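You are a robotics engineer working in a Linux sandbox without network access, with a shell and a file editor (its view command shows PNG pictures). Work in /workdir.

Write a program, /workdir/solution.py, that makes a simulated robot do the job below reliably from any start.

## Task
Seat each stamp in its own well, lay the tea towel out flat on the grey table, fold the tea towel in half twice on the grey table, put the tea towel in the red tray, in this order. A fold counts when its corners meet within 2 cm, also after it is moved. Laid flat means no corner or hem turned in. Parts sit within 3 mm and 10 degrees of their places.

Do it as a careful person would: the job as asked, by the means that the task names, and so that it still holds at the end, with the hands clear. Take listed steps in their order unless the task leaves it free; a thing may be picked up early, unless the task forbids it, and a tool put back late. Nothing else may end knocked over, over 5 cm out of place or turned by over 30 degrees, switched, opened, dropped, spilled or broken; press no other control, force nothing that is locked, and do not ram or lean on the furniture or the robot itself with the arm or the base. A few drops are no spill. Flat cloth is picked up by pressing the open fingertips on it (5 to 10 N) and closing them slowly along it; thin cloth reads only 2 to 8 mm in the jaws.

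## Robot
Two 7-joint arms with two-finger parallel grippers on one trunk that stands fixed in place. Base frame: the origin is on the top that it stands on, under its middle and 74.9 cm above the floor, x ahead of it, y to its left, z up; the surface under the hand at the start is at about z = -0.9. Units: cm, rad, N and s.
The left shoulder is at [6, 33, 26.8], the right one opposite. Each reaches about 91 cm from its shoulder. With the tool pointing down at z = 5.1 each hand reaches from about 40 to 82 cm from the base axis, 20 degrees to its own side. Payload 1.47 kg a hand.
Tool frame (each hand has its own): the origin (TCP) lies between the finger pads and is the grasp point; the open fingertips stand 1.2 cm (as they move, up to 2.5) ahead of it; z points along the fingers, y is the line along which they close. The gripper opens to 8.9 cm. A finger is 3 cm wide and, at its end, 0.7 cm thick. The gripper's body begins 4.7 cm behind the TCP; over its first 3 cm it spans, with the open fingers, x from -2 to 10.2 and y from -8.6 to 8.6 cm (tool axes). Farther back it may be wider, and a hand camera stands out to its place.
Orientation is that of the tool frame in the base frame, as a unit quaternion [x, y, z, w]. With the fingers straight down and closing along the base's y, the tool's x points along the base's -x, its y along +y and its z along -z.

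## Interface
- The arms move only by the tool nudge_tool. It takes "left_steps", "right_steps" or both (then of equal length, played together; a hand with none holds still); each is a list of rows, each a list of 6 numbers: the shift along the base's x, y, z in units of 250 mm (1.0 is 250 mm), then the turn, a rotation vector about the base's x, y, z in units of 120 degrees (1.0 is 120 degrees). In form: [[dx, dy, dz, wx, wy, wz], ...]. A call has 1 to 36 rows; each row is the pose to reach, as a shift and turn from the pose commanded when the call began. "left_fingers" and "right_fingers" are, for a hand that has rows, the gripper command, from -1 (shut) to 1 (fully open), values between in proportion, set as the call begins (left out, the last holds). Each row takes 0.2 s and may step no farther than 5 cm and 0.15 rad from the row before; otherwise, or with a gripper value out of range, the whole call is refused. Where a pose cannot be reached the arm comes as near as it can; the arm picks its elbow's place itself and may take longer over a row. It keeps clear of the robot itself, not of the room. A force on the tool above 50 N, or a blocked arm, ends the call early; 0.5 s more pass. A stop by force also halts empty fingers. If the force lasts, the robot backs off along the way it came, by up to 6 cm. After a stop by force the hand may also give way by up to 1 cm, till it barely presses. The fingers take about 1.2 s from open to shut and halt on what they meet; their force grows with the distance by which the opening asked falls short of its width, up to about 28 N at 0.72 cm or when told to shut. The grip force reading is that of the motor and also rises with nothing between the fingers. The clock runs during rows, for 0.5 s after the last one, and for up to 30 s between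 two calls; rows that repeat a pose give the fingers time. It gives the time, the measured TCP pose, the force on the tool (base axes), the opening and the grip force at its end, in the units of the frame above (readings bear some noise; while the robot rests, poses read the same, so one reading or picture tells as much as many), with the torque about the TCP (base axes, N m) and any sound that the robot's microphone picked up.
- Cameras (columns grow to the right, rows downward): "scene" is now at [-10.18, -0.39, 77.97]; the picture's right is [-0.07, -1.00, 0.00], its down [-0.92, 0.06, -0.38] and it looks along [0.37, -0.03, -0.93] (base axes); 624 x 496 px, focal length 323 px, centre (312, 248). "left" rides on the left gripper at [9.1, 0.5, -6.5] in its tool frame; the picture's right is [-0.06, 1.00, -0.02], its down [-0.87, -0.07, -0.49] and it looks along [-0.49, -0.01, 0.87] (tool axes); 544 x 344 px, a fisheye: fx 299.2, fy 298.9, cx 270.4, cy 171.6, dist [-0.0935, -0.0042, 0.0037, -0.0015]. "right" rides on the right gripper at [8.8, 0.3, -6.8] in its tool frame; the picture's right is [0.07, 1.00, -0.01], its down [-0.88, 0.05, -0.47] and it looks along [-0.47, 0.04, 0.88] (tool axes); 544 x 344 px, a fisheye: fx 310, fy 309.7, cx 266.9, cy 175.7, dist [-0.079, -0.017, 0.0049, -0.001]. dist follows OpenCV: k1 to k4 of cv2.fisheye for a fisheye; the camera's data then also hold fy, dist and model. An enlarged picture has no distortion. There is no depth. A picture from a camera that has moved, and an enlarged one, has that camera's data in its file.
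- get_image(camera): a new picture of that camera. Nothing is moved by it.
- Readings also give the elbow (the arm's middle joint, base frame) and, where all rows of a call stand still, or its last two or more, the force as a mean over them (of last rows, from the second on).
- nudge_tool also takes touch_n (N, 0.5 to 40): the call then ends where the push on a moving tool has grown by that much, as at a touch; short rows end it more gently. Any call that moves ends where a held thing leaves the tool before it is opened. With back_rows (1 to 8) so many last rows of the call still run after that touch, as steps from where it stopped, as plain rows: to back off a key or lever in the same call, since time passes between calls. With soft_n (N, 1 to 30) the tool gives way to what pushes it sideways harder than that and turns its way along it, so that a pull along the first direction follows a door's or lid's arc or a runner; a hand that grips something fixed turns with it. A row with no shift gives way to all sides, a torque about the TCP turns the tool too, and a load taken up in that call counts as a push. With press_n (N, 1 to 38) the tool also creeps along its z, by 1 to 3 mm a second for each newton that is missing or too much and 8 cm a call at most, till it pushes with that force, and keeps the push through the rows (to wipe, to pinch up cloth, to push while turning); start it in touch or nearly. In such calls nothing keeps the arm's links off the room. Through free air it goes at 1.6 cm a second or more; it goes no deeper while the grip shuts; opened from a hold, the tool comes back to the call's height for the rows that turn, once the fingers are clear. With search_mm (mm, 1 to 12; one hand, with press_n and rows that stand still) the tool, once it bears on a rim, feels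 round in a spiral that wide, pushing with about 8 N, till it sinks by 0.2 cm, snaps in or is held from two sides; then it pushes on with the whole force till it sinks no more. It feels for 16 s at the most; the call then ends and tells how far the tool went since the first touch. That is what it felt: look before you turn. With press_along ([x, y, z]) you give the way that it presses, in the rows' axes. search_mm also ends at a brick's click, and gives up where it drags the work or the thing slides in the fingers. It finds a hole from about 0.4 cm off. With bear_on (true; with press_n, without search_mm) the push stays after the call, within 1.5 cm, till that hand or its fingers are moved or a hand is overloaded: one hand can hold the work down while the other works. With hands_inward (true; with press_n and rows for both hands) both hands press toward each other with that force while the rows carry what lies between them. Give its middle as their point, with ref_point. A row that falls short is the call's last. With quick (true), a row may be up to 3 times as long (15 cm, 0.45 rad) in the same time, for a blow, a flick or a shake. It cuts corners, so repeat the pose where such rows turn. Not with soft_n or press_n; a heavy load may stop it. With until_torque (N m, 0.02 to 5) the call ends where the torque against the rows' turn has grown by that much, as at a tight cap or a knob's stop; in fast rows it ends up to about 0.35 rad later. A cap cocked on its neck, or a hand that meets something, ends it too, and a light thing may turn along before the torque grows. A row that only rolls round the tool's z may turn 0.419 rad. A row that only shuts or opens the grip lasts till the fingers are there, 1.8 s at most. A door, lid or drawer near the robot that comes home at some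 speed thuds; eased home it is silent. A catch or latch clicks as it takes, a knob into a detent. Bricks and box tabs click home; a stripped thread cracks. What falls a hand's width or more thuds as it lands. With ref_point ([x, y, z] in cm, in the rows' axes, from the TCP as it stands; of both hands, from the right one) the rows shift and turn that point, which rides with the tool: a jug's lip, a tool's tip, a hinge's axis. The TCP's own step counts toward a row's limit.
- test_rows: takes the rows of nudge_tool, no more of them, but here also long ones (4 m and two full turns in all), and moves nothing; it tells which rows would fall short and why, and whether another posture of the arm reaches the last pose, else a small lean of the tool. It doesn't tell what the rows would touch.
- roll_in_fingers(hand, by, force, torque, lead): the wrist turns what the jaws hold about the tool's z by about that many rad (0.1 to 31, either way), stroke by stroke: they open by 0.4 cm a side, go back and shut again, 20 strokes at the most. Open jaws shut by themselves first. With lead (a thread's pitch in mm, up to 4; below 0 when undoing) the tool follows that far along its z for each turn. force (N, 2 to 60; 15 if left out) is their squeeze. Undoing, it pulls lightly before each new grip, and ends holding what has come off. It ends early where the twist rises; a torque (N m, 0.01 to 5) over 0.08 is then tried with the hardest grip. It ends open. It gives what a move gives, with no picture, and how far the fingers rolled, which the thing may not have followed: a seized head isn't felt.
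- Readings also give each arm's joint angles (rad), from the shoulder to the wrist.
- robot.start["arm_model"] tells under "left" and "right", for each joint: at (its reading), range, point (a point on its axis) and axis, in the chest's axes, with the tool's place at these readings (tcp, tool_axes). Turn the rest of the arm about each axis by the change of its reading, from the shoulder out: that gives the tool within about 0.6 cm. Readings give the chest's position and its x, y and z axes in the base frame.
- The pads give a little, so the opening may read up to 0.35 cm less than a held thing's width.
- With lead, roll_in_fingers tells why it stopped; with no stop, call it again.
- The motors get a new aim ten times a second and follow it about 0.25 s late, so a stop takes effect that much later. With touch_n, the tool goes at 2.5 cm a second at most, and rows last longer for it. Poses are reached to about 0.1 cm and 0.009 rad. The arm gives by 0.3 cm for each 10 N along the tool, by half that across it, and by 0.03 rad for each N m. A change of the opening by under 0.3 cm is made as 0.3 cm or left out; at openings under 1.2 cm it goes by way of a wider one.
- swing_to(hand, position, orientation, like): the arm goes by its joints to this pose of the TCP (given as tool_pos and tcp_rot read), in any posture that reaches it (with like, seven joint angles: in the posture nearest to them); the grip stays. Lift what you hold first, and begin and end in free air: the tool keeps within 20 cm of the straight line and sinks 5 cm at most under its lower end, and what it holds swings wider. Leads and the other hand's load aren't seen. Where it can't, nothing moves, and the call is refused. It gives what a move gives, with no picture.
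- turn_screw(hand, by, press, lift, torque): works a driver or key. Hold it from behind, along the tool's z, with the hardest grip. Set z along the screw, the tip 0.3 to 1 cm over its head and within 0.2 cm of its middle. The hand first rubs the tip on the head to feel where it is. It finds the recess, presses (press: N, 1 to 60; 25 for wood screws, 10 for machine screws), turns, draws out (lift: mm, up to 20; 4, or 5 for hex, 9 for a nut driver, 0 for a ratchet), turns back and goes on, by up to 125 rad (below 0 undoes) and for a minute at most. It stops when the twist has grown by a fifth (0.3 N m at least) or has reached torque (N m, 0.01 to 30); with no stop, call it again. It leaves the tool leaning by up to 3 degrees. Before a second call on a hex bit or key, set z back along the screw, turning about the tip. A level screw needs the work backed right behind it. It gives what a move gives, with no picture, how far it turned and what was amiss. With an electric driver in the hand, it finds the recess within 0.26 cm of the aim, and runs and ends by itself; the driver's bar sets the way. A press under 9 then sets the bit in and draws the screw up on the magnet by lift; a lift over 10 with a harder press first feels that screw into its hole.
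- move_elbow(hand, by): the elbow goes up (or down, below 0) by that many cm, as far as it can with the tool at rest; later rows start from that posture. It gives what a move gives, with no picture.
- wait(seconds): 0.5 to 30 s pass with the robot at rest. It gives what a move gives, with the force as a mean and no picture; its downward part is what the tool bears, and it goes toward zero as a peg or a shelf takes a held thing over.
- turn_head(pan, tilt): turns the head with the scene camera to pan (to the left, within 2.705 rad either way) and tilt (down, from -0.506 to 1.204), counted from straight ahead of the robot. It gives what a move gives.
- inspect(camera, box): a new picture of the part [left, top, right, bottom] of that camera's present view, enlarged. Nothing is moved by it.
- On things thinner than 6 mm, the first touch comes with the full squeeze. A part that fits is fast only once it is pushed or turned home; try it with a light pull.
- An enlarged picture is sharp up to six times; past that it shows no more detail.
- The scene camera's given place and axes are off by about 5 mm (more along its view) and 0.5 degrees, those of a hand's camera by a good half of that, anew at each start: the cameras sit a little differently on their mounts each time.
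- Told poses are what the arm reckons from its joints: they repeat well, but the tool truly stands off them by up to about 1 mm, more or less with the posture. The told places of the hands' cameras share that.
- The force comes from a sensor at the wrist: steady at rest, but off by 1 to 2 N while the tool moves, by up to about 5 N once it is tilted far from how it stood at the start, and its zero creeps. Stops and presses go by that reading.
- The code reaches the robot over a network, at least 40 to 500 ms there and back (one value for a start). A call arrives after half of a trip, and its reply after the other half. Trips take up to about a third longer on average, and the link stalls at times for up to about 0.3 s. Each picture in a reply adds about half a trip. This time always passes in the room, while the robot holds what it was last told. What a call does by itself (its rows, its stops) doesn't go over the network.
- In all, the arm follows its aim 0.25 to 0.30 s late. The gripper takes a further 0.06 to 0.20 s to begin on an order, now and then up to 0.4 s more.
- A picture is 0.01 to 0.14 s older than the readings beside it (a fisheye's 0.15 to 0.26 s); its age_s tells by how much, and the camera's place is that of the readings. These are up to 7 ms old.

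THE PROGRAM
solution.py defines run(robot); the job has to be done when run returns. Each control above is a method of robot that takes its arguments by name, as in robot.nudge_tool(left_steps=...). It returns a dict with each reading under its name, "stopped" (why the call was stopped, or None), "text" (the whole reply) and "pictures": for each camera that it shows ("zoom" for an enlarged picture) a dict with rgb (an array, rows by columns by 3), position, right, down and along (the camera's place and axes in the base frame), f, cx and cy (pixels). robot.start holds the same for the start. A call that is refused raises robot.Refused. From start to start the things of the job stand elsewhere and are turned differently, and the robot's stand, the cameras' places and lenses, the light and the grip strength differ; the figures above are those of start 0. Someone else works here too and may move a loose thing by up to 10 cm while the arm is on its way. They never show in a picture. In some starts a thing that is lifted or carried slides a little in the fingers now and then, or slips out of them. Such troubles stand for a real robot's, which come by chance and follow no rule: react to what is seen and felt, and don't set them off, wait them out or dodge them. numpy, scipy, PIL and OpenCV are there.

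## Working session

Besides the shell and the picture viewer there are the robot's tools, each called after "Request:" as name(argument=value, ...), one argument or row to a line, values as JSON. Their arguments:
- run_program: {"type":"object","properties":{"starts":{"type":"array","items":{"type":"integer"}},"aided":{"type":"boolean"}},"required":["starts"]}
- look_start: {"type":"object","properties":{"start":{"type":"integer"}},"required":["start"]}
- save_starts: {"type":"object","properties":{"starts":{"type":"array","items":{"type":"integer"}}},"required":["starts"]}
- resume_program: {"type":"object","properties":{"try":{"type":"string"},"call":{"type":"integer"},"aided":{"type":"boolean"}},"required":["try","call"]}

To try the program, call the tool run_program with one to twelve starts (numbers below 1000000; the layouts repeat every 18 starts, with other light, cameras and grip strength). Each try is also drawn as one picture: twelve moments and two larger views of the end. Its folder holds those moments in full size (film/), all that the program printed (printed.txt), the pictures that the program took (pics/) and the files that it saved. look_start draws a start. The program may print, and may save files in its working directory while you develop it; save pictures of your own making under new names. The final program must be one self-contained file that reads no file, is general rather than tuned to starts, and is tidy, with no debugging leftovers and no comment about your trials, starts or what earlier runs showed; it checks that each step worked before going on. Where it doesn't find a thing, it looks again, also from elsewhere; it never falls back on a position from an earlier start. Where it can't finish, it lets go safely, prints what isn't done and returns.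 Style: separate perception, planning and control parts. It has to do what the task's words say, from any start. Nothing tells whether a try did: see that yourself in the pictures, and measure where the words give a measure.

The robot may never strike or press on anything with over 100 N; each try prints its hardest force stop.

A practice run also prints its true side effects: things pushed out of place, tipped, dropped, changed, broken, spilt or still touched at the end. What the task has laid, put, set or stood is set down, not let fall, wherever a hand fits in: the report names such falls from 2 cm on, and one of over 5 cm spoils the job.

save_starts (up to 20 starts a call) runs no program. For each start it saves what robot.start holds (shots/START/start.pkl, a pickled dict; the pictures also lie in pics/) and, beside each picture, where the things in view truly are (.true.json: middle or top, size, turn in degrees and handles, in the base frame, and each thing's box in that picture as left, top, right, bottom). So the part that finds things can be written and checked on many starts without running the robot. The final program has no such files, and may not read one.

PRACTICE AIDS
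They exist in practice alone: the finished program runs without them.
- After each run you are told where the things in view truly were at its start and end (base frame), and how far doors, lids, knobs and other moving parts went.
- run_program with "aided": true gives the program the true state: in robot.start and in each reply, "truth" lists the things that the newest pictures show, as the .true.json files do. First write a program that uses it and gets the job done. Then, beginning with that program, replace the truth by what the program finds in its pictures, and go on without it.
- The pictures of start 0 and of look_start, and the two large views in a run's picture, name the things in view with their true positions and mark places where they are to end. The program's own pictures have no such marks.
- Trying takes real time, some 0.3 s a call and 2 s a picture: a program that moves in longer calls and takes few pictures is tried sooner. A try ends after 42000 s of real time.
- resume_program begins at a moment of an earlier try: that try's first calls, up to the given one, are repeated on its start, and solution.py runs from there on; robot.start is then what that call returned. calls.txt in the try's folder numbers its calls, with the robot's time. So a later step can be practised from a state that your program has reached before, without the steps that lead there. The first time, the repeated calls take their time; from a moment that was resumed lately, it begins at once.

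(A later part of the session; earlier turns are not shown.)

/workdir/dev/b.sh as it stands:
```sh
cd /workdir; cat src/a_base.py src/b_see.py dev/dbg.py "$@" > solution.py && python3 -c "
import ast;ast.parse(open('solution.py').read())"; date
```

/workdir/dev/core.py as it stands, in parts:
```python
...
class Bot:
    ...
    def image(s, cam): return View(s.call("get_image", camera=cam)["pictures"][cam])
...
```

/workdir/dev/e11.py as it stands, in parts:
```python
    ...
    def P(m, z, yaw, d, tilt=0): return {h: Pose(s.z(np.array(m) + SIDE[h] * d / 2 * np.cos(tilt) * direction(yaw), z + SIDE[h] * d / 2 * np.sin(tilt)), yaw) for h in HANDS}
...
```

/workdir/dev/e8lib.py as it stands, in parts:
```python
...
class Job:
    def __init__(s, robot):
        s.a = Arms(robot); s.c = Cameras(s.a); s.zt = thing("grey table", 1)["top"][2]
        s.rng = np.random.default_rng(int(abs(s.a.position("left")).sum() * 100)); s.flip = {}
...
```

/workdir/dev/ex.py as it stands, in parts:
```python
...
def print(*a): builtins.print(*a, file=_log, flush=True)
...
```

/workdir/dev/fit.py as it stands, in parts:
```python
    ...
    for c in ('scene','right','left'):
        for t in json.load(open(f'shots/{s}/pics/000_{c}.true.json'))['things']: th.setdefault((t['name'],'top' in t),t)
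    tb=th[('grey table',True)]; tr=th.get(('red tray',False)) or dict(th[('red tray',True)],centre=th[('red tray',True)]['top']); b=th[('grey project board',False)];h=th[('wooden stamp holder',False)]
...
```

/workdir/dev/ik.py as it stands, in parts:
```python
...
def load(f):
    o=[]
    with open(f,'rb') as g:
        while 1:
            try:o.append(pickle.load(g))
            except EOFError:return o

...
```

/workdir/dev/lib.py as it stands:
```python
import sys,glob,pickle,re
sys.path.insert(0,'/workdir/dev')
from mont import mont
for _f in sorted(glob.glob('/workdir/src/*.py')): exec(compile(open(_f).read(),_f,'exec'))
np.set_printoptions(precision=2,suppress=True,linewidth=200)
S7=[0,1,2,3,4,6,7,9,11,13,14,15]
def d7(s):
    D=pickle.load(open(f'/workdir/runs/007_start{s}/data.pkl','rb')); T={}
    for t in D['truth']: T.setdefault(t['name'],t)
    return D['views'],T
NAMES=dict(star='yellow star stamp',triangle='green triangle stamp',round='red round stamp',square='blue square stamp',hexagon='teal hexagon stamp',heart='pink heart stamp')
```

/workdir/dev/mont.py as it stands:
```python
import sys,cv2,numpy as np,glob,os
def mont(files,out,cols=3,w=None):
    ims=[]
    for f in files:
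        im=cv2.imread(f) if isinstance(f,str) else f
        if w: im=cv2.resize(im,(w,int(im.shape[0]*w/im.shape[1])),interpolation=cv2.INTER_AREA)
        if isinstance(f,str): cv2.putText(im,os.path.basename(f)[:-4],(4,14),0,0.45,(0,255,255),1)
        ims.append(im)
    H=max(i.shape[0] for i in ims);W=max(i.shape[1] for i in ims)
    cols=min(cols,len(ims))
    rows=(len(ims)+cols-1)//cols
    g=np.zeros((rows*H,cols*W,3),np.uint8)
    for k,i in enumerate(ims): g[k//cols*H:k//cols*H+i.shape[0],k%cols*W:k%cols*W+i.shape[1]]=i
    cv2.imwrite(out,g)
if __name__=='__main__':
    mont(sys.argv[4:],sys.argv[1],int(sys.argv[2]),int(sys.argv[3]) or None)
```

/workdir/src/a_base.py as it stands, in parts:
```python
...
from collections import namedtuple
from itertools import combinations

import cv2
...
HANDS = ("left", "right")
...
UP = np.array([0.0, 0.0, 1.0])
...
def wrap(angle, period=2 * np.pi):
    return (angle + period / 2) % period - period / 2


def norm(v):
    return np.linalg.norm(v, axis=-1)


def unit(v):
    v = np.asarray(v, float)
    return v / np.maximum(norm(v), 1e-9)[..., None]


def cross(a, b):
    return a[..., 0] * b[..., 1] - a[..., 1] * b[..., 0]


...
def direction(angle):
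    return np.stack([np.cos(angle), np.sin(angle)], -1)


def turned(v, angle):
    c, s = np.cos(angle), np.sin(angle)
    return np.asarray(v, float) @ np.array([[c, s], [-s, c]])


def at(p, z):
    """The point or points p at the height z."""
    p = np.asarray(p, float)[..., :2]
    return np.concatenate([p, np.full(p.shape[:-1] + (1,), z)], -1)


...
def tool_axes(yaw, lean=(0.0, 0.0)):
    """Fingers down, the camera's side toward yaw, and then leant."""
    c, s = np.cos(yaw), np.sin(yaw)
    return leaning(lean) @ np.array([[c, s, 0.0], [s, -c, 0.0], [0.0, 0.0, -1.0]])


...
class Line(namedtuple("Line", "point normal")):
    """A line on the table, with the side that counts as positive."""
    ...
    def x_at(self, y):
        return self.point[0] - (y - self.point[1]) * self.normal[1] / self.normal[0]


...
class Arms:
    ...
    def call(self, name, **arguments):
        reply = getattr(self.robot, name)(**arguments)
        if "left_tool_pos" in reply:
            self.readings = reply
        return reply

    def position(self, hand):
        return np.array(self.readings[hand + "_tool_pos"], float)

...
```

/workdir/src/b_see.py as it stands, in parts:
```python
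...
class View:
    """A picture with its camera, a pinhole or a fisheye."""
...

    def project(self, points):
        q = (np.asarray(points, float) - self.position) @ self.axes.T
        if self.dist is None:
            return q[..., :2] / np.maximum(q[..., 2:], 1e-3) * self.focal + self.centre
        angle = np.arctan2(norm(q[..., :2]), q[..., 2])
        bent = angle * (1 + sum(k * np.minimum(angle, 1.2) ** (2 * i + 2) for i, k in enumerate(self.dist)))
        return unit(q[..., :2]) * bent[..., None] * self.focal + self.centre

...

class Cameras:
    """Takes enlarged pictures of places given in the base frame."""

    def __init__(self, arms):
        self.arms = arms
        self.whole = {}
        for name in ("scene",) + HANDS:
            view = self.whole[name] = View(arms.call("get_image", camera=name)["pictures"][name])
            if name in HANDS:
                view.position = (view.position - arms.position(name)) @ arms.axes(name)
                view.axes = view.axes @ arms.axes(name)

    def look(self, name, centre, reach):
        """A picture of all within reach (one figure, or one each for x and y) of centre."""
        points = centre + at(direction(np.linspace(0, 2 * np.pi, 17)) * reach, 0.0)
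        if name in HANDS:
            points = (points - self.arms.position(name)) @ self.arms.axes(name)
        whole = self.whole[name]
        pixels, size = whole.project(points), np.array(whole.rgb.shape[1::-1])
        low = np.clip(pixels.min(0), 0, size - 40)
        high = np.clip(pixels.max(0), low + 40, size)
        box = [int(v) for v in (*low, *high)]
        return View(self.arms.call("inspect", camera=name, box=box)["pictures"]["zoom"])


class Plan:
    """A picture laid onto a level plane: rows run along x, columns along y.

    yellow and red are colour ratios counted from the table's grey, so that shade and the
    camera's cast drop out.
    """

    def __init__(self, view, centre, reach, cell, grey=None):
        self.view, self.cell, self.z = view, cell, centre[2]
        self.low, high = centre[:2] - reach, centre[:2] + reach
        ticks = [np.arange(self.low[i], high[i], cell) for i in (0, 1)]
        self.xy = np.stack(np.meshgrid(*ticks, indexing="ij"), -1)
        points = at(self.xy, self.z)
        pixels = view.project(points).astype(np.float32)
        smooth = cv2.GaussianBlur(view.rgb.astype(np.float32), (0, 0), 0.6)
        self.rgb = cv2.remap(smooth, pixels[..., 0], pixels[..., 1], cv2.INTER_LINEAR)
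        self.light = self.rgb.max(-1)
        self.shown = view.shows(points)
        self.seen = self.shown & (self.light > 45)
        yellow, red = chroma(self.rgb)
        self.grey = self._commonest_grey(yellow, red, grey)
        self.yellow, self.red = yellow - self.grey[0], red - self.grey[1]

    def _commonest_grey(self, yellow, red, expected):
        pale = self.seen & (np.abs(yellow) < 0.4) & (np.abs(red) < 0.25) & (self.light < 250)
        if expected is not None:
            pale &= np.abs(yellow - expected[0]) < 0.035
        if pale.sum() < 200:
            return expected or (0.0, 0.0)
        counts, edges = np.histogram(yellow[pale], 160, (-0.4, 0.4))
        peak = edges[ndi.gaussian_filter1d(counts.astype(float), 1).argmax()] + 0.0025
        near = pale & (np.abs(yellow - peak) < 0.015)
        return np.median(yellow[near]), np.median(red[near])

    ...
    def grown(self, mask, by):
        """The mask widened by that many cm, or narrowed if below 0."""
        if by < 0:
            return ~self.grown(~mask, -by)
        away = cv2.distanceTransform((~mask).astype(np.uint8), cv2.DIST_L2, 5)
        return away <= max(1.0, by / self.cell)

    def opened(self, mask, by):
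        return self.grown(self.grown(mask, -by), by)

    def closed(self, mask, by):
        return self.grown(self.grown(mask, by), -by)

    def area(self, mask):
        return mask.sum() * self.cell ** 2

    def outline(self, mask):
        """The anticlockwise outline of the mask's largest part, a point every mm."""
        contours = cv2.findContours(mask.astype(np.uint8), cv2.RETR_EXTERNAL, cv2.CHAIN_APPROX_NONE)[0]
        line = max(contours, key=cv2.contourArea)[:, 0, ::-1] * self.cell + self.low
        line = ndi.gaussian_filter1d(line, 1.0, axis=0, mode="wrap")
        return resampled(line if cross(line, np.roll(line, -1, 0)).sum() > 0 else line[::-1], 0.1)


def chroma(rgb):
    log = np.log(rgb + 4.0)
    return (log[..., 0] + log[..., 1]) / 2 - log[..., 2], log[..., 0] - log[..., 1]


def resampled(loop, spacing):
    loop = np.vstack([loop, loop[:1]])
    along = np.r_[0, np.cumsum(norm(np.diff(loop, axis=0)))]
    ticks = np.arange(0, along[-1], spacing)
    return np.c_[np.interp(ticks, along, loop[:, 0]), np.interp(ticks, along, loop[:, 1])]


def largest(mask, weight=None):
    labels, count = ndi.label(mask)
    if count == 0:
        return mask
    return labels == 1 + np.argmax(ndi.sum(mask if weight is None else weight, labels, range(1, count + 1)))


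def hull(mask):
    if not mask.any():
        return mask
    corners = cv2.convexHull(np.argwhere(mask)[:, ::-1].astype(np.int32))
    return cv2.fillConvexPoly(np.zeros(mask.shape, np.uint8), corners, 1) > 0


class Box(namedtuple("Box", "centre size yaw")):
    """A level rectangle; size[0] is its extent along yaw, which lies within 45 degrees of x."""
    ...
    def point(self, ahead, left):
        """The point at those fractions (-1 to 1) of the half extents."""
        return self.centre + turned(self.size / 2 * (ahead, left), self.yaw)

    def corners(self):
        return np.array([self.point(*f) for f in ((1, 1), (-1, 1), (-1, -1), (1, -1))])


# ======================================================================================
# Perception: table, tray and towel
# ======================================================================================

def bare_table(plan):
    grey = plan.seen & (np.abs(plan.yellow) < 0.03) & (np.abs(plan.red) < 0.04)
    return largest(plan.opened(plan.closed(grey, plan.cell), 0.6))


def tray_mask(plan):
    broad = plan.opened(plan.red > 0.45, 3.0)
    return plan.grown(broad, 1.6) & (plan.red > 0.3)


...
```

View /workdir/out/m.png

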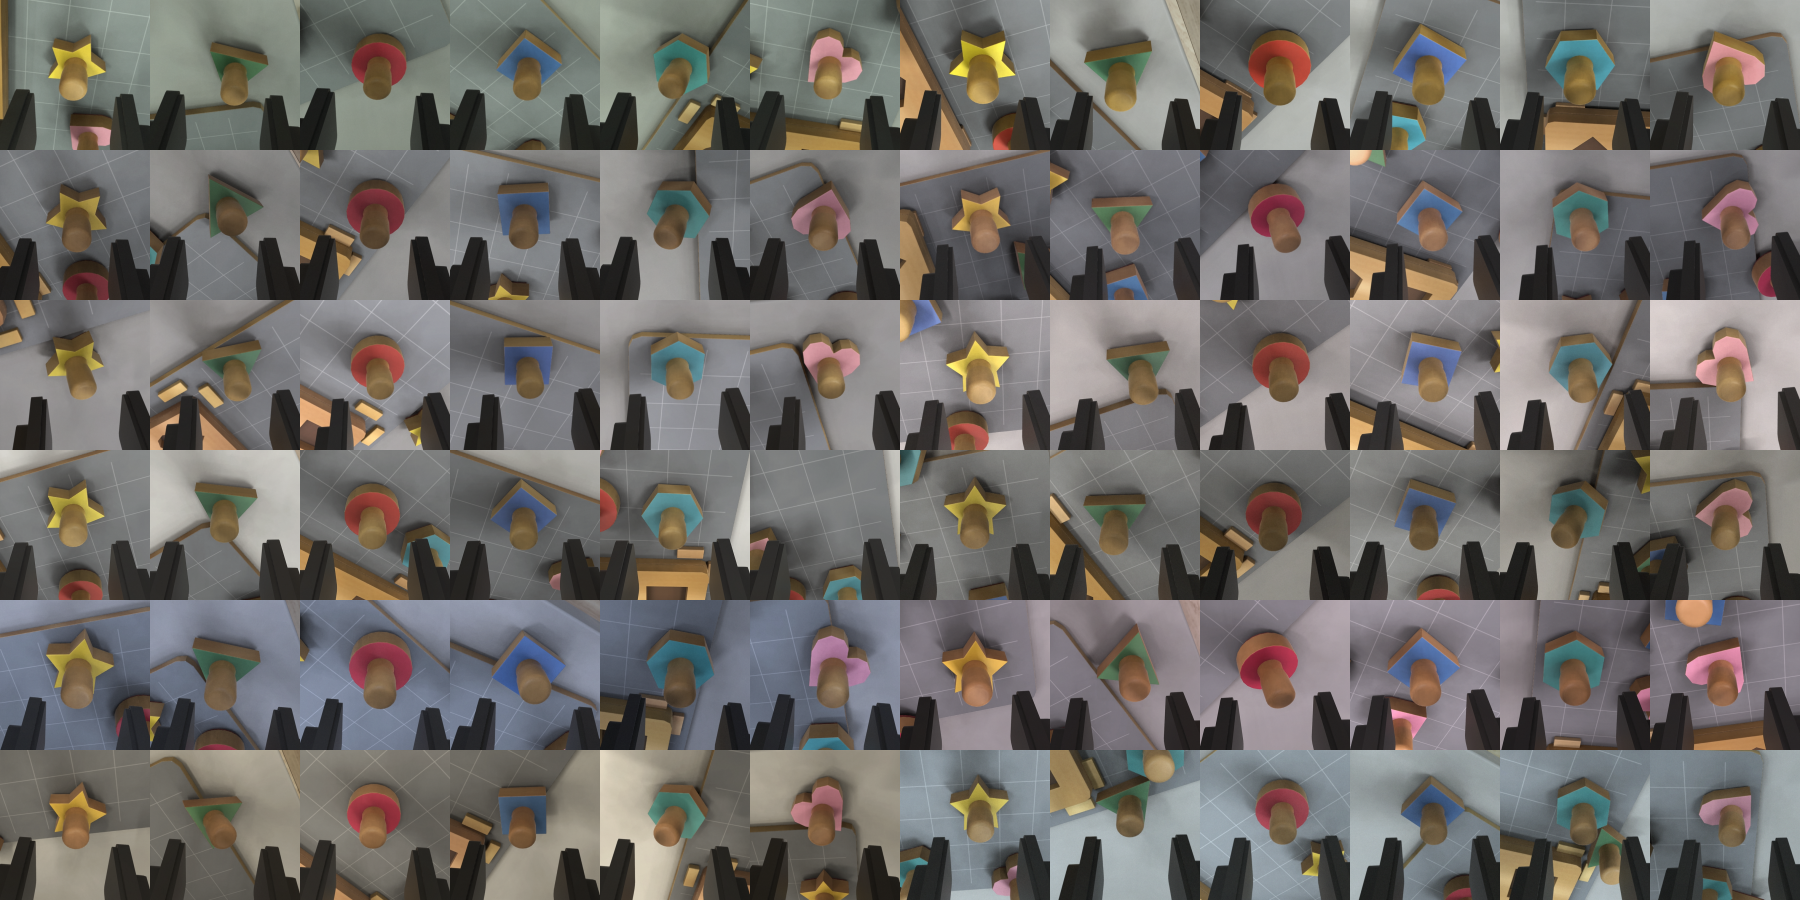

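```bash
cd /workdir && python3 - <<'E'
s=open('src/b_see.py').read()
old=s[s.index("class Cameras:"):s.index("class Plan:")]
new='''class Cameras:
    """Takes enlarged pictures of places given in the base frame."""

    def __init__(self, arms):
        self.arms = arms
        self.whole = {}
        self.errors = {}      # how each camera is off on its mount, once that is measured
        self.greys = {}       # the table's colour as each camera sees it
        for name in ("scene",) + HANDS:
            view = self.whole[name] = View(arms.call("get_image", camera=name)["pictures"][name])
            if name in HANDS:
                view.position = (view.position - arms.position(name)) @ arms.axes(name)
                view.axes = view.axes @ arms.axes(name)

    def look(self, name, centre, reach):
        """A picture of all within reach (one figure, or one each for x and y) of centre."""
        points = centre + at(direction(np.linspace(0, 2 * np.pi, 17)) * reach, 0.0)
        if name in HANDS:
            points = (points - self.arms.position(name)) @ self.arms.axes(name)
        whole = self.whole[name]
        pixels, size = whole.project(points), np.array(whole.rgb.shape[1::-1])
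        low = np.clip(pixels.min(0), 0, size - 40)
        high = np.clip(pixels.max(0), low + 40, size)
        box = [int(v) for v in (*low, *high)]
        view = View(self.arms.call("inspect", camera=name, box=box)["pictures"]["zoom"])
        return view.corrected(self.errors.get(name, np.zeros(6)))

    def plan(self, name, centre, reach, cell):
        """The same as a plan. Wide views renew the table's colour, close ones rely on it."""
        plan = Plan(self.look(name, centre, reach), centre, reach, cell, self.greys.get(name), cell > 0.06)
        self.greys.setdefault(name, plan.grey)
        return plan


'''
s=s.replace(old,new)
s=s.replace('''    def project(self, points):''','''    def corrected(self, error):
        """The same picture from a camera shifted and turned by error, in its own axes."""
        view = copy(self)
        view.position = self.position + error[:3] @ self.axes
        view.axes = Rotation.from_rotvec(error[3:]).as_matrix() @ self.axes
        return view

    def project(self, points):''')
s=s.replace("def __init__(self, view, centre, reach, cell, grey=None):","def __init__(self, view, centre, reach, cell, grey=None, renew=True):")
s=s.replace("self.grey = self._commonest_grey(yellow, red, grey)","self.grey = self._commonest_grey(yellow, red, grey) if renew or grey is None else grey")
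old=s[s.index("    def outline(self, mask):"):s.index("def chroma(")]
new='''    def outline(self, mask, spacing=0.1):
        """The anticlockwise outline of the mask's largest part."""
        contours = cv2.findContours(mask.astype(np.uint8), cv2.RETR_EXTERNAL, cv2.CHAIN_APPROX_NONE)[0]
        line = max(contours, key=cv2.contourArea)[:, 0, ::-1] * self.cell + self.low
        line = ndi.gaussian_filter1d(line, 1.0, axis=0, mode="wrap")
        return resampled(line if cross(line, np.roll(line, -1, 0)).sum() > 0 else line[::-1], spacing)

    def parts(self, mask, least, most=np.inf):
        """The mask's connected parts whose area lies between these bounds."""
        labels = ndi.label(mask)[0]
        areas = np.bincount(labels.ravel()) * self.cell ** 2
        return [labels == i for i in range(1, len(areas)) if least < areas[i] < most]

    def blurred(self, image, by):
        return cv2.GaussianBlur(image.astype(np.float32), (0, 0), by / self.cell)


'''
s=s.replace(old,new)
open('src/b_see.py','w').write(s)
s=open('src/a_base.py').read()
s=s.replace("from itertools import combinations\n","from copy import copy\nfrom itertools import combinations\n")
open('src/a_base.py','w').write(s)
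E
cat > src/c_stamps.py <<'E'
# ======================================================================================
# Perception: stamps and wells
# ======================================================================================

class Shape:
    """The outline of a well of the usual size, about the axis of its stamp's knob."""

    def __init__(self, name, polygon, symmetry, colour):
        self.name, self.period, self.colour = name, 2 * np.pi / symmetry, np.array(colour)
        self.perimeter = norm(polygon - np.roll(polygon, 1, 0)).sum()
        self.area = abs(cross(polygon, np.roll(polygon, 1, 0)).sum()) / 2
        inside = cv2.fillPoly(np.zeros((801, 801), np.uint8), [np.int32(polygon[:, ::-1] * 1600 + 6400)], 1, shift=4)
        field = ndi.distance_transform_edt(1 - inside) - ndi.distance_transform_edt(inside) + inside
        self._field = ndi.gaussian_filter(field / 100, 1.5)

    def distance(self, points):
        """How far the points lie outside the outline."""
        return ndi.map_coordinates(self._field, np.moveaxis(points * 100 + 400, -1, 0), order=1, mode="nearest")


def regular(radii):
    return direction(np.arange(len(radii)) * 2 * np.pi / len(radii)) * np.array(radii)[:, None]


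HALF_HEART = np.array([[1.94, 0], [0.11, 1.65], [-0.71, 1.96], [-1.43, 1.66], [-1.77, 0.97], [-1.59, 0.37], [-1.24, 0]])
SHAPES = (
    Shape("round", regular([1.8] * 48), 48, (0.36, 0.8)),
    Shape("triangle", regular([2.32] * 3), 3, (0.15, -0.33)),
    Shape("star", regular([2.11, 1.17] * 5), 5, (0.85, 0.12)),
    Shape("heart", np.vstack([HALF_HEART, HALF_HEART[-2:0:-1] * (1, -1)]), 1, (0.07, 0.35)),
    Shape("hexagon", regular([2.024] * 6), 6, (-0.27, -0.48)),
    Shape("square", regular([2.213] * 4), 4, (-0.46, -0.24)),
)
WOOD = np.array([0.46, 0.22])
OTHER_COLOURS = [WOOD, (0.62, 0.36), (0.26, 0.2), (0.0, 0.0)]
PLAY = 0.07           # a stamp's outline lies this far inside that of its well
BASE_HEIGHT = 1.25    # from a stamp's foot to its coloured face
KNOB_HEIGHT = 2.55    # from there to its top

Sighting = namedtuple("Sighting", "camera points")


class Face(namedtuple("Face", "centre yaw lean scale support")):
    """Where a well's mouth or a stamp's coloured face is, and the share of its outline that was seen."""

    @property
    def axes(self):
        return tool_axes(self.yaw, self.lean) * (1, -1, -1)

    @property
    def up(self):
        return self.axes[:, 2]

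    def misses(self, shape, sighting, play):
        sight, axes = sighting.points - sighting.camera, self.axes
        offset = sighting.camera - self.centre
        own = (offset - sight * (offset @ axes[:, 2] / (sight @ axes[:, 2]))[:, None]) @ axes[:, :2]
        return (shape.distance(own / self.scale) + play) * self.scale


def match_face(shape, sighting, scale, play, reach):
    """A first guess at the level face whose outline passes through most of the points."""
    points = sighting.points[::1 + len(sighting.points) // 90]
    middle = np.array(cv2.minEnclosingCircle(points[:, :2].astype(np.float32))[0])
    ticks = np.arange(-reach, reach + 0.01, 0.1)
    centres = middle + np.stack(np.meshgrid(ticks, ticks), -1).reshape(-1, 2)
    yaws = np.arange(0, shape.period, 0.09)
    misses = np.array([shape.distance(turned(points[:, :2] - centres[:, None], -yaw) / scale) + play for yaw in yaws])
    scores = (np.exp(-(misses / 0.1) ** 2) - 0.5 * (misses > 0.2)).sum(-1)
    i, j = np.unravel_index(scores.argmax(), scores.shape)
    return Face(at(centres[j], points[0, 2]), yaws[i], np.zeros(2), scale, 0.0)


def fit_face(shape, sightings, guess, play, height=0.001, lean=0.001, scale=0.001):
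    """Refine a guess on outlines seen from one or more places; the last three are its uncertainties."""
    def face(v):
        return Face(guess.centre + v[:3], guess.yaw + v[3], guess.lean + v[4:6], guess.scale + v[6], 0.0)

    def misses(v):
        return np.concatenate([face(v).misses(shape, sighting, play) for sighting in sightings])

    def residuals(v, tolerance):
        m = misses(v)
        return np.r_[m / np.hypot(1, m / tolerance) / 0.06, v / (9, 9, height, 0.3, lean, lean, scale)]

    values = np.zeros(7)
    for tolerance in (0.12, 0.04):
        values = least_squares(residuals, values, args=(tolerance,), method="lm", max_nfev=400, xtol=1e-5).x
    seen = (np.abs(misses(values)) < 0.035).sum() * 0.05 / len(sightings)
    return face(values)._replace(support=seen / shape.perimeter / guess.scale)


def holder_middle(plan, allowed):
    warm = allowed & plan.seen & (plan.yellow > 0.17) & (plan.red > 0.09) & (plan.red < 0.33)
    wood = largest(plan.opened(plan.closed(warm, 0.4), 3.0))
    return plan.xy[wood].mean(0) if wood.any() else None


def find_wells(plan):
    """The empty wells that are in full view, as level faces by shape."""
    warm = plan.shown & (plan.yellow + plan.red > 0.2)
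    top = ndi.maximum_filter(plan.blurred(plan.light * warm, 0.3), int(4.5 / plan.cell))
    wood = plan.grown(warm & (plan.light > 0.6 * top), -0.1)
    level = plan.blurred(plan.light * wood, 0.5) / (plan.blurred(wood, 0.5) + 1e-9)
    dark = plan.shown & (warm | ~plan.seen) & ((plan.light < 0.74 * level) | ~plan.grown(wood, 0.5))
    wells = {}
    for part in plan.parts(plan.opened(dark, 0.06), 5, 15):
        sighting = Sighting(plan.view.position, at(plan.outline(part, 0.05), plan.z))
        fits = []
        for shape in SHAPES:
            scale = np.sqrt(plan.area(part) / shape.area)
            if 0.85 < scale < 1.15:
                guess = match_face(shape, sighting, scale, plan.cell / 2, 0.2)
                fits.append((np.abs(guess.misses(shape, sighting, plan.cell / 2)).mean(), shape, guess))
        if fits:
            _, shape, guess = min(fits, key=lambda fit: fit[0])
            well = fit_face(shape, [sighting], guess, plan.cell / 2, scale=0.1)
            if well.support > 0.7 and np.abs(well.misses(shape, sighting, plan.cell / 2)).mean() < 0.05:
                wells[shape] = well
    return wells


def colour_classes(plan):
    """For each cell the index of the nearest colour: those of the stamps first, then wood and the rest."""
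    colours = [shape.colour for shape in SHAPES] + OTHER_COLOURS
    nearest = np.argmin([np.hypot(plan.yellow - yellow, plan.red - red) for yellow, red in colours], 0)
    return np.where(plan.seen, nearest, -1)


def locate_stamps(plan, allowed):
    """Roughly where the stamps are. The towel's print has their colours, but cream around it and no knob."""
    classes = colour_classes(plan)
    wood = plan.opened(plan.seen & (plan.yellow > 0.3) & (plan.red > 0.05) & (plan.red < 0.42), 0.3)
    cream = plan.opened((plan.yellow > 0.05) & (plan.yellow < 0.22) & (np.abs(plan.red) < 0.08), 0.25)
    setting = np.minimum(plan.blurred(wood, 1.0), 0.1) - plan.blurred(cream & allowed, 1.0)
    places = {}
    for i, shape in enumerate(SHAPES):
        mask = plan.opened(allowed & (classes == i), 0.15)
        weight = setting * np.maximum(unlike_wood(plan, shape) - 0.1, 0) ** 2
        part = largest(plan.closed(mask, 0.3), weight * mask) & mask
        if plan.area(part) > 1 and setting[part].mean() > 0.01:
            places[shape] = at(np.average(plan.xy[part], 0, np.maximum(weight[part], 1e-9)), plan.z)
    return places


def unlike_wood(plan, shape):
    return (np.dstack([plan.yellow, plan.red]) - WOOD) @ unit(shape.colour - WOOD)


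def sight_stamp(plan, shape):
    """The outline of what is seen of the stamp's coloured face, or None."""
    rough = plan.opened(colour_classes(plan) == SHAPES.index(shape), 0.08)
    if plan.area(rough) < 0.6:
        return None
    purity, colours = unlike_wood(plan, shape), plan.blurred(np.dstack([plan.yellow, plan.red]), 0.015)
    own = np.median(colours[rough & (purity >= np.sort(purity[rough])[-int(1.5 / plan.cell ** 2):][0])], 0)
    mask = plan.seen & (norm(colours - own) < 0.09 + 0.11 * norm(own))
    parts = plan.parts(plan.opened(plan.closed(mask, 0.03), 0.05), 0.25)
    if not parts:
        return None
    return Sighting(plan.view.position, at(np.vstack([plan.outline(part, 0.05) for part in parts]), plan.z))


def calibrate(sightings):
    """From wells seen in several views of one camera: its error on its mount, and where the wells are."""
    shapes = [shape for shape in SHAPES if sum(shape in wells for _, wells in sightings) > 1]
    marks = [(view, shapes.index(shape), view.project(well.centre))
             for view, wells in sightings for shape, well in wells.items() if shape in shapes]

    def residuals(v):
        places = v[6:].reshape(-1, 3)
        misses = [(view.corrected(v[:6]).project(places[i]) - pixel) / view.focal / 0.0015 for view, i, pixel in marks]
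        return np.r_[np.ravel(misses), v[:3] / 0.25, v[3:6] / 0.005]

    start = [np.mean([wells[shape].centre for _, wells in sightings if shape in wells], 0) for shape in shapes]
    fit = least_squares(residuals, np.r_[np.zeros(6), np.ravel(start)])
    return fit.x[:6], dict(zip(shapes, fit.x[6:].reshape(-1, 3))), np.sqrt(np.mean(fit.fun ** 2))


E
cat > dev/t3.py <<'E'
exec(open('/workdir/dev/lib.py').read())
import time
for s in S7:
    t0=time.time();V,T=d7(s); h=T['wooden stamp holder']; zt=T['grey project board']['foot_top_z'][0]
    sp=Plan(View(V['scene_f']),np.array([30,0,zt+1]),np.array([30,58]),0.3); m=holder_middle(sp,sp.grown(hull(bare_table(sp)),-1))
    sv=Plan(View(V['survey']),np.array([45,-33,zt+2]),25,0.1); g=sv.grey; P=locate_stamps(sv,sv.grown(hull(bare_table(sv)),0.5))
    SS=[]
    for k in '012':
        pl=Plan(View(V['holder'+k]),at(m,zt+2),11,0.04,g,False); SS.append((pl.view,find_wells(pl)))
    e,W,rms=calibrate(SS); c=np.mean(list(W.values()),0)
    sc=np.median([w.scale*(v.corrected(e).position-W[k])[2]/(v.position-w.centre)[2] for v,ws in SS for k,w in ws.items() if k in W])
    print(s,'scene',m-h['centre'][:2],[len(w) for v,w in SS],np.array([min(w.support for w in ws.values()) for v,ws in SS]),'e',e[:3],np.degrees(e[3:]),round(rms,2),'holder err',c-h['centre']-UP*h['size'][2]/2,'scale',round(sc/h['size'][0]*17,3),round(time.time()-t0,1))
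    for sh in SHAPES:
        t=T[NAMES[sh.name]]
        if sh not in P: print('   MISSING',sh.name);continue
        SG=[sight_stamp(Plan(View(V[sh.name+j]).corrected(e),P[sh],3.5,0.02,g,False),sh) for j in '01']
        if None in SG: print('   none',sh.name);continue
        f0=fit_face(sh,SG[:1],match_face(sh,SG[0],sc,PLAY,0.5),PLAY,0.5,0.1); f=fit_face(sh,SG,f0,PLAY,0.5,0.3,0.02); mid=f.centre+f.up*(1.9-BASE_HEIGHT)*sc
        if len(sys.argv)>1: print('   ',sh.name[:4],P[sh][:2]-t['centre'][:2],'err',mid-t['centre'],'yaw',round(np.degrees(wrap(f.yaw-np.radians(t['yaw']+90),sh.period)),1),'tilt',round(np.degrees(norm(f.lean)),1),t['tilt'],'sc',round(f.scale/sc,3),'sup',round(f0.support,2),round(f.support,2))
E
python3 dev/t3.py v
```

```text
0 scene [ 0.97 -0.83] [6, 6, 6] [0.95 0.95 0.95] e [ 0.08 -0.02 -0.02] [-0.02 -0.06 -0.07] 0.46 holder err [-0.07  0.06 -0.29] scale 1.05 1.0
    roun [0.42 0.47] err [0.23 0.1  0.46] yaw -0.6 tilt 3.0 0 sc 0.948 sup 0.92 0.71
    tria [ 0.7  -0.94] err [ 0.28 -0.4   0.32] yaw -0.8 tilt 5.1 0 sc 0.942 sup 0.67 0.55
    star [0.55 0.02] err [-0.17  0.23  0.58] yaw 0.6 tilt 5.3 0 sc 0.939 sup 0.66 0.52
    hear [ 0.57 -0.09] err [ 0.32 -0.08  0.63] yaw 179.6 tilt 1.9 0 sc 0.945 sup 0.8 0.78
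    hexa [ 0.51 -0.13] err [0.28 0.04 0.64] yaw -0.6 tilt 9.7 12 sc 0.922 sup 0.89 0.7
    squa [0.39 0.11] err [0.15 0.05 0.45] yaw 44.5 tilt 1.4 0 sc 0.929 sup 0.9 0.79
1 scene [1.91 0.37] [4, 6, 6] [0.96 0.96 0.96] e [-0.23 -0.   -0.02] [ 0.06  0.05 -0.06] 0.5 holder err [ 0.01  0.02 -0.05] scale 1.018 0.8
    roun [ 0.46 -0.08] err [-0.06 -0.03  0.06] yaw -0.3 tilt 1.7 0 sc 0.978 sup 0.93 0.69
    tria [-0.08 -0.85] err [-0.59 -0.38 -0.3 ] yaw 0.2 tilt 9.4 0 sc 0.985 sup 0.56 0.45
    star [ 0.81 -0.22] err [ 0.14  0.08 -0.06] yaw -0.6 tilt 3.6 0 sc 0.959 sup 0.62 0.35
    hear [-0.26 -0.29] err [-0.12  0.06  0.  ] yaw -179.4 tilt 0.6 0 sc 0.989 sup 0.86 0.67
    hexa [ 0.37 -0.41] err [0.01 0.01 0.07] yaw 0.4 tilt 2.9 0 sc 0.97 sup 0.92 0.67
    squa [ 0.34 -0.4 ] err [-0.05  0.01 -0.05] yaw -44.3 tilt 0.8 0 sc 0.968 sup 0.9 0.62
2 scene [ 0.83 -0.  ] [5, 6, 6] [0.95 0.96 0.96] e [-0.02  0.06  0.01] [-0.01  0.04  0.03] 0.26 holder err [-0.09  0.    0.16] scale 1.004 0.9
    roun [ 0.36 -0.2 ] err [-0.2  -0.29 -0.34] yaw 2.3 tilt 5.6 0 sc 0.995 sup 0.94 0.61
    tria [ 0.17 -0.88] err [ 0.39  0.08 -0.41] yaw 0.0 tilt 14.4 14 sc 0.975 sup 0.76 0.75
    star [ 0.65 -0.91] err [ 0.04 -0.37 -0.09] yaw -0.4 tilt 1.5 0 sc 0.976 sup 0.67 0.62
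    hear [-0.59  0.09] err [-0.26  0.03 -0.14] yaw 179.6 tilt 0.9 0 sc 1.002 sup 0.87 0.81
   MISSING hexagon
    squa [-0.12 -0.24] err [-0.17 -0.1  -0.24] yaw 44.5 tilt 0.7 0 sc 0.978 sup 0.87 0.78
3 scene [2.5  2.14] [5, 6, 4] [0.95 0.93 0.96] e [-0.36  0.06  0.02] [0.08 0.2  0.04] 0.47 holder err [-0.12 -0.01  0.71] scale 0.936 0.8
    roun [0.11 0.22] err [-0.48 -0.52 -0.6 ] yaw 1.0 tilt 11.7 12 sc 1.033 sup 0.75 0.58
    tria [ 0.29 -0.62] err [-0.79 -0.61 -0.63] yaw 0.3 tilt 0.3 0 sc 1.042 sup 0.72 0.67
   MISSING star
    hear [-0.11 -0.51] err [-0.59 -0.09 -0.38] yaw -179.9 tilt 2.7 0 sc 1.051 sup 0.92 0.65
    hexa [-0.22 -1.02] err [-0.66 -0.31 -0.59] yaw 0.2 tilt 0.7 0 sc 1.045 sup 0.96 0.86
    squa [ 0.08 -0.39] err [-0.63 -0.36 -0.73] yaw 45.0 tilt 3.3 0 sc 1.046 sup 0.94 0.74
4 scene [ 0.8 -0.8] [6, 6, 6] [0.94 0.94 0.95] e [-0.28  0.01 -0.  ] [-0.01  0.09 -0.01] 0.22 holder err [-0.05 -0.   -0.18] scale 0.999 1.1
    roun [ 0.66 -0.26] err [-0.07 -0.16 -0.35] yaw 1.7 tilt 1.3 0 sc 0.988 sup 0.93 0.83
    tria [ 0.89 -1.22] err [ 0.27 -0.5  -0.26] yaw 0.8 tilt 2.7 0 sc 0.973 sup 0.56 0.57
    star [0.5  0.76] err [ 0.03  0.06 -0.28] yaw 0.3 tilt 11.7 13 sc 0.97 sup 0.48 0.54
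    hear [0.47 0.1 ] err [-0.18 -0.07 -0.41] yaw -179.6 tilt 1.9 0 sc 1.01 sup 0.78 0.72
    hexa [ 0.13 -0.71] err [-0.14 -0.1  -0.3 ] yaw 0.1 tilt 0.7 0 sc 0.975 sup 0.91 0.8
    squa [ 0.01 -0.21] err [-0.17 -0.09 -0.32] yaw 44.8 tilt 0.7 0 sc 0.977 sup 0.84 0.79
6 scene [ 0.93 -0.31] [6, 6, 6] [0.95 0.95 0.95] e [-0.13  0.03 -0.01] [-0.06  0.05 -0.02] 0.3 holder err [0.03 0.09 0.08] scale 1.026 0.9
    roun [0.44 0.17] err [0.11 0.04 0.32] yaw 1.0 tilt 1.7 0 sc 0.966 sup 0.94 0.8
    tria [ 0.02 -1.51] err [ 0.39 -0.31  0.45] yaw 0.4 tilt 3.9 0 sc 0.95 sup 0.55 0.55
    star [ 0.52 -0.13] err [-0.09  0.08  0.41] yaw -0.2 tilt 2.7 0 sc 0.957 sup 0.8 0.48
    hear [0.6  0.62] err [0.08 0.02 0.39] yaw 179.7 tilt 1.5 0 sc 0.976 sup 0.79 0.76
    hexa [ 0.56 -0.37] err [-0.   -0.01  0.29] yaw 0.2 tilt 1.7 0 sc 0.96 sup 0.89 0.76
    squa [ 0.42 -0.17] err [0.12 0.04 0.38] yaw -44.9 tilt 0.5 0 sc 0.953 sup 0.89 0.69
7 scene [0.85 0.19] [6, 6, 6] [0.96 0.95 0.95] e [ 0.21 -0.05 -0.01] [-0.05 -0.12 -0.01] 0.3 holder err [-0.06  0.02 -0.51] scale 1.037 0.8
    roun [0.57 0.14] err [ 0.05  0.05 -0.18] yaw -1.9 tilt 1.2 0 sc 0.958 sup 0.91 0.82
    tria [ 0.59 -0.23] err [ 0.29  0.44 -0.1 ] yaw -0.7 tilt 2.4 0 sc 0.947 sup 0.68 0.61
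    star [0.79 0.13] err [ 0.1   0.28 -0.15] yaw -0.2 tilt 2.4 0 sc 0.963 sup 0.66 0.54
   none heart
    hexa [0.33 0.45] err [-0.02 -0.03 -0.31] yaw -0.7 tilt 1.6 0 sc 0.961 sup 0.89 0.75
    squa [0.05 0.14] err [-0.01 -0.01 -0.22] yaw -45.0 tilt 1.0 0 sc 0.951 sup 0.88 0.78
9 scene [0.78 1.28] [6, 6, 6] [0.96 0.95 0.95] e [ 0.16 -0.04 -0.03] [-0.05 -0.09 -0.02] 0.2 holder err [-0.03  0.04 -0.17] scale 1.036 1.0
    roun [0.46 0.02] err [0.05 0.03 0.31] yaw 0.7 tilt 1.2 0 sc 0.956 sup 0.93 0.84
    tria [-0.22 -0.2 ] err [-0.48  0.    0.28] yaw -0.0 tilt 1.4 0 sc 0.949 sup 0.7 0.65
    star [ 0.7  -0.07] err [0.14 0.19 0.28] yaw -0.5 tilt 2.2 0 sc 0.956 sup 0.8 0.69
    hear [ 0.15 -0.2 ] err [ 0.14 -0.12  0.5 ] yaw 179.6 tilt 0.6 0 sc 0.961 sup 0.84 0.79
    hexa [ 0.21 -0.21] err [0.06 0.06 0.24] yaw -1.0 tilt 17.1 16 sc 0.95 sup 0.74 0.73
    squa [ 0.35 -0.05] err [ 0.1  -0.02  0.35] yaw 44.9 tilt 0.5 0 sc 0.944 sup 0.87 0.8
11 scene [-0.29  2.12] [6, 6, 6] [0.85 0.89 0.94] e [-0.43 -0.02 -0.01] [ 0.01  0.15 -0.02] 0.46 holder err [0.   0.1  0.45] scale 1.012 0.9
    roun [ 0.33 -0.61] err [-0.11 -0.07  0.26] yaw -2.0 tilt 1.8 0 sc 0.986 sup 0.96 0.76
    tria [-0.31 -1.06] err [-0.63 -0.05  0.26] yaw -1.5 tilt 3.2 0 sc 0.97 sup 0.57 0.57
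    star [ 0.28 -0.64] err [-0.07 -0.07  0.16] yaw -0.9 tilt 5.7 0 sc 0.981 sup 0.69 0.38
    hear [ 0.28 -0.59] err [-0.15 -0.01  0.23] yaw 178.9 tilt 1.2 0 sc 0.996 sup 0.8 0.64
    hexa [ 0.11 -0.21] err [-0.02  0.06  0.38] yaw -0.1 tilt 1.5 0 sc 0.969 sup 0.94 0.75
    squa [-0.46 -0.28] err [-0.06  0.01  0.35] yaw 44.6 tilt 15.3 15 sc 0.962 sup 0.93 0.83
13 scene [ 0.84 -0.68] [5, 6, 6] [0.95 0.96 0.95] e [ 0.06 -0.03 -0.03] [-0.07 -0.01  0.01] 0.25 holder err [-0.03 -0.01  0.13] scale 1.005 1.1
    roun [0.15 0.64] err [-0.12 -0.09  0.03] yaw 1.3 tilt 19.6 19 sc 0.975 sup 0.71 0.69
    tria [ 1.11 -0.2 ] err [ 0.51 -0.19 -0.07] yaw 0.7 tilt 2.1 0 sc 0.974 sup 0.74 0.72
    star [0.39 0.35] err [ 0.15 -0.19  0.01] yaw 0.4 tilt 1.9 0 sc 0.968 sup 0.66 0.49
    hear [0.21 0.5 ] err [-0.2   0.11  0.03] yaw -179.9 tilt 1.5 0 sc 0.996 sup 0.9 0.81
    hexa [ 0.3  -0.12] err [-0.12  0.01 -0.01] yaw -0.2 tilt 1.9 0 sc 0.979 sup 0.92 0.75
    squa [0.15 0.  ] err [-0.2  -0.01 -0.18] yaw -44.4 tilt 0.3 0 sc 0.982 sup 0.91 0.63
14 scene [ 0.19 -0.91] [6, 6, 6] [0.95 0.95 0.95] e [0.05 0.03 0.01] [ 0.07 -0.03 -0.01] 0.2 holder err [-0.09 -0.02 -0.02] scale 1.009 1.3
    roun [ 0.51 -0.23] err [-0.11 -0.17 -0.08] yaw 1.6 tilt 0.8 0 sc 0.976 sup 0.92 0.83
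    tria [-1.14 -0.15] err [-0.49 -0.16 -0.12] yaw -0.4 tilt 22.2 20 sc 0.971 sup 0.64 0.67
    star [0.49 0.17] err [ 0.14 -0.25 -0.14] yaw -0.5 tilt 1.3 0 sc 0.971 sup 0.66 0.65
    hear [0.2  0.55] err [-0.05 -0.01 -0.13] yaw 179.4 tilt 0.7 0 sc 0.989 sup 0.77 0.74
    hexa [ 0.42 -0.52] err [-0.14 -0.07 -0.1 ] yaw 0.5 tilt 14.5 14 sc 0.97 sup 0.82 0.77
    squa [0.27 0.3 ] err [-0.14 -0.13 -0.14] yaw 45.0 tilt 0.9 0 sc 0.971 sup 0.82 0.78
15 scene [0.44 0.21] [6, 6, 6] [0.94 0.95 0.95] e [-0.27 -0.02 -0.02] [ 0.02  0.06 -0.03] 0.29 holder err [-0.08  0.04  0.07] scale 0.976 1.0
    roun [ 0.4 -0.6] err [-0.26 -0.23 -0.58] yaw -0.5 tilt 0.6 0 sc 1.007 sup 0.94 0.84
    tria [0.34 0.73] err [-0.14  0.2  -0.71] yaw -0.5 tilt 1.1 0 sc 1.004 sup 0.73 0.67
    star [ 0.38 -0.19] err [-0.27 -0.15 -0.71] yaw 0.2 tilt 2.1 0 sc 1.005 sup 0.79 0.64
    hear [-0.3   0.49] err [-0.41  0.07 -0.47] yaw -179.9 tilt 1.4 0 sc 1.023 sup 0.9 0.61
    hexa [0.31 0.05] err [-0.35 -0.05 -0.59] yaw -0.8 tilt 0.5 0 sc 0.998 sup 0.92 0.82
    squa [ 0.1  -1.01] err [-0.34 -0.13 -0.43] yaw 44.7 tilt 0.9 0 sc 0.987 sup 0.88 0.72
```

```bash
cd /workdir && python3 - <<'E'
s=open('src/c_stamps.py').read()
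old=s[s.index("    setting = np.minimum"):s.index("def unlike_wood")]
new='''    likely = (plan.blurred(wood, 1.0) > 0.03) & (plan.blurred(cream & allowed, 1.0) < 0.1)
    places = {}
    for i, shape in enumerate(SHAPES):
        mask = plan.opened(allowed & (classes == i), 0.15)
        strength = plan.blurred(mask * unlike_wood(plan, shape) ** 2, 1.1) * likely
        if strength.max() > 0.008:
            places[shape] = at(plan.xy[np.unravel_index(strength.argmax(), strength.shape)], plan.z)
    return places


'''
s=s.replace(old,new).replace("(0.85, 0.12)","(0.72, 0.1)")
open('src/c_stamps.py','w').write(s)
s=open('src/b_see.py').read()
s=s.replace('''        return np.array([self.point(*f) for f in ((1, 1), (-1, 1), (-1, -1), (1, -1))])
''','''        return np.array([self.point(*f) for f in ((1, 1), (-1, 1), (-1, -1), (1, -1))])

    def depth(self, points):
        """How far the points lie inside."""
        return (self.size / 2 - np.abs(turned(np.asarray(points)[..., :2] - self.centre, -self.yaw))).min(-1)

    def edge(self, ahead):
        """The far (1) or near (-1) edge, with the inside as its positive side."""
        return Line(self.point(ahead, 0), -ahead * direction(self.yaw))
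''')
s=s.replace('''def tray_mask(plan):''','''def find_table(plan):
    """The table's top, from its far edge and its ends."""
    bare = bare_table(plan)
    rim = plan.xy[bare & (np.cumsum(bare[::-1], 0)[::-1] == 1)]
    yaws = np.arange(-0.3, 0.3, 0.002)
    depths = direction(yaws) @ rim.T
    middles = np.median(depths, 1)
    best = np.exp(-((depths - middles[:, None]) / 0.4) ** 2).sum(1).argmax()
    right, left = np.percentile(turned(plan.xy[bare], -yaws[best])[:, 1], (0.1, 99.9))
    centre = turned((middles[best] - TABLE_DEPTH / 2, (left + right) / 2), yaws[best])
    return Box(centre, np.array([TABLE_DEPTH, left - right]), yaws[best])


def tray_mask(plan):''')
s=s.replace('''def bare_table(plan):''','''TABLE_DEPTH = 78.0


def bare_table(plan):''')
s=s.replace("expected[0]) < 0.035","expected[0]) < 0.022")
open('src/b_see.py','w').write(s)
E
cat > dev/t4.py <<'E'
exec(open('/workdir/dev/lib.py').read())
import json
for s in list(range(21))+[36,37,38]:
    th={}
    for c in ('scene','right','left'):
        for t in json.load(open(f'shots/{s}/pics/000_{c}.true.json'))['things']: th.setdefault((t['name'],'top' in t),t)
    tb=th[('grey table',True)]; b=th[('grey project board',False)];h=th[('wooden stamp holder',False)]
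    B=Box(np.array(b['centre'][:2]),np.array(b['size'][1::-1]),np.radians(b['yaw']-90)); o=turned(B.corners()-h['centre'][:2],-np.radians(h['yaw']-90))
    pl=Plan(View(pickle.load(open(f'shots/{s}/start.pkl','rb'))['pictures']['scene']),np.array([40,0,-0.5]),np.array([32,72]),0.3); T=find_table(pl); TT=Box(np.array(tb['top'][:2]),np.array([78,128.]),np.radians(tb['yaw']+90))
    print(s,o[:2].ravel(),b['yaw']-h['yaw'],'table',np.array([T.edge(1).x_at(y)-TT.edge(1).x_at(y) for y in(-15,15)]),np.array([T.point(1,k)[1]-TT.point(1,k)[1] for k in (1,-1)]),tb['size'])
E
python3 dev/t4.py; python3 dev/t3.py | grep -v scene
```

```text
0 [20.75  9.86 -7.95  9.86] 0.0 table [0.92 0.84] [10.48 -5.08] [128.0, 78.0]
1 [21.3  10.57 -8.   10.57] 0.0 table [1.23 0.93] [10.82 -4.91] [128.0, 78.0]
2 [22.63 10.08 -8.57 10.08] 0.0 table [1.23 1.19] [  6.56 -10.32] [128.0, 78.0]
3 [21.   10.11 -8.4  10.11] 0.0 table [1.56 1.18] [12.56 -3.39] [128.0, 78.0]
4 [23.32 10.25 -8.88 10.25] 0.0 table [1.18 1.13] [10.34 -6.21] [128.0, 78.0]
5 [23.75  9.95 -9.05  9.95] 0.0 table [0.66 0.3 ] [14.16 -1.45] [128.0, 78.0]
6 [21.11  9.54 -7.99  9.54] 0.0 table [0.39 0.02] [ 8.64 -7.34] [128.0, 78.0]
7 [22.82  9.47 -8.68  9.47] 0.0 table [0.72 0.85] [10.2  -5.94] [128.0, 78.0]
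8 [22.96  9.67 -8.74  9.67] 0.0 table [1.68 1.37] [15.37 -1.26] [128.0, 78.0]
9 [22.15 10.11 -8.35 10.11] 0.0 table [0.73 0.85] [  4.45 -11.21] [128.0, 78.0]
10 [23.47 10.26 -8.83 10.26] 0.0 table [0.73 0.85] [ 9.13 -7.15] [128.0, 78.0]
11 [22.76 10.6  -8.04 10.6 ] 0.0 table [-0.71 -0.91] [10.02 -5.78] [128.0, 78.0]
12 [22.4 10.3 -8.4 10.3] 0.0 table [1.38 1.06] [ 9.53 -5.51] [128.0, 78.0]
13 [22.75 10.25 -8.55 10.25] 0.0 table [0.99 0.71] [13.81 -4.51] [128.0, 78.0]
14 [21.66  9.7  -8.24  9.7 ] 0.0 table [ 0.14 -0.03] [10.66 -4.74] [128.0, 78.0]
15 [21.66 10.22 -8.14 10.22] 0.0 table [-0.1 -0.5] [ 8.38 -7.21] [128.0, 78.0]
16 [22.55 10.55 -8.45 10.55] 0.0 table [0.42 0.43] [11.42 -4.52] [128.0, 78.0]
17 [21.13  9.38 -8.07  9.38] 0.0 table [1.45 1.57] [ 6.38 -9.42] [128.0, 78.0]
18 [20.75  9.86 -7.95  9.86] 0.0 table [0.72 0.95] [12.12 -5.51] [128.0, 78.0]
19 [21.3  10.57 -8.   10.57] 0.0 table [2.13 2.31] [10.38 -5.09] [128.0, 78.0]
20 [22.63 10.08 -8.57 10.08] 0.0 table [1.75 1.34] [ 7.13 -8.03] [128.0, 78.0]
36 [20.75  9.86 -7.95  9.86] 0.0 table [1.21 1.02] [10.55 -4.85] [128.0, 78.0]
37 [21.3  10.57 -8.   10.57] 0.0 table [1.06 0.94] [10.69 -5.02] [128.0, 78.0]
38 [22.63 10.08 -8.57 10.08] 0.0 table [1.41 1.67] [ 6.91 -7.03] [128.0, 78.0]
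   MISSING hexagon
   none heart
```

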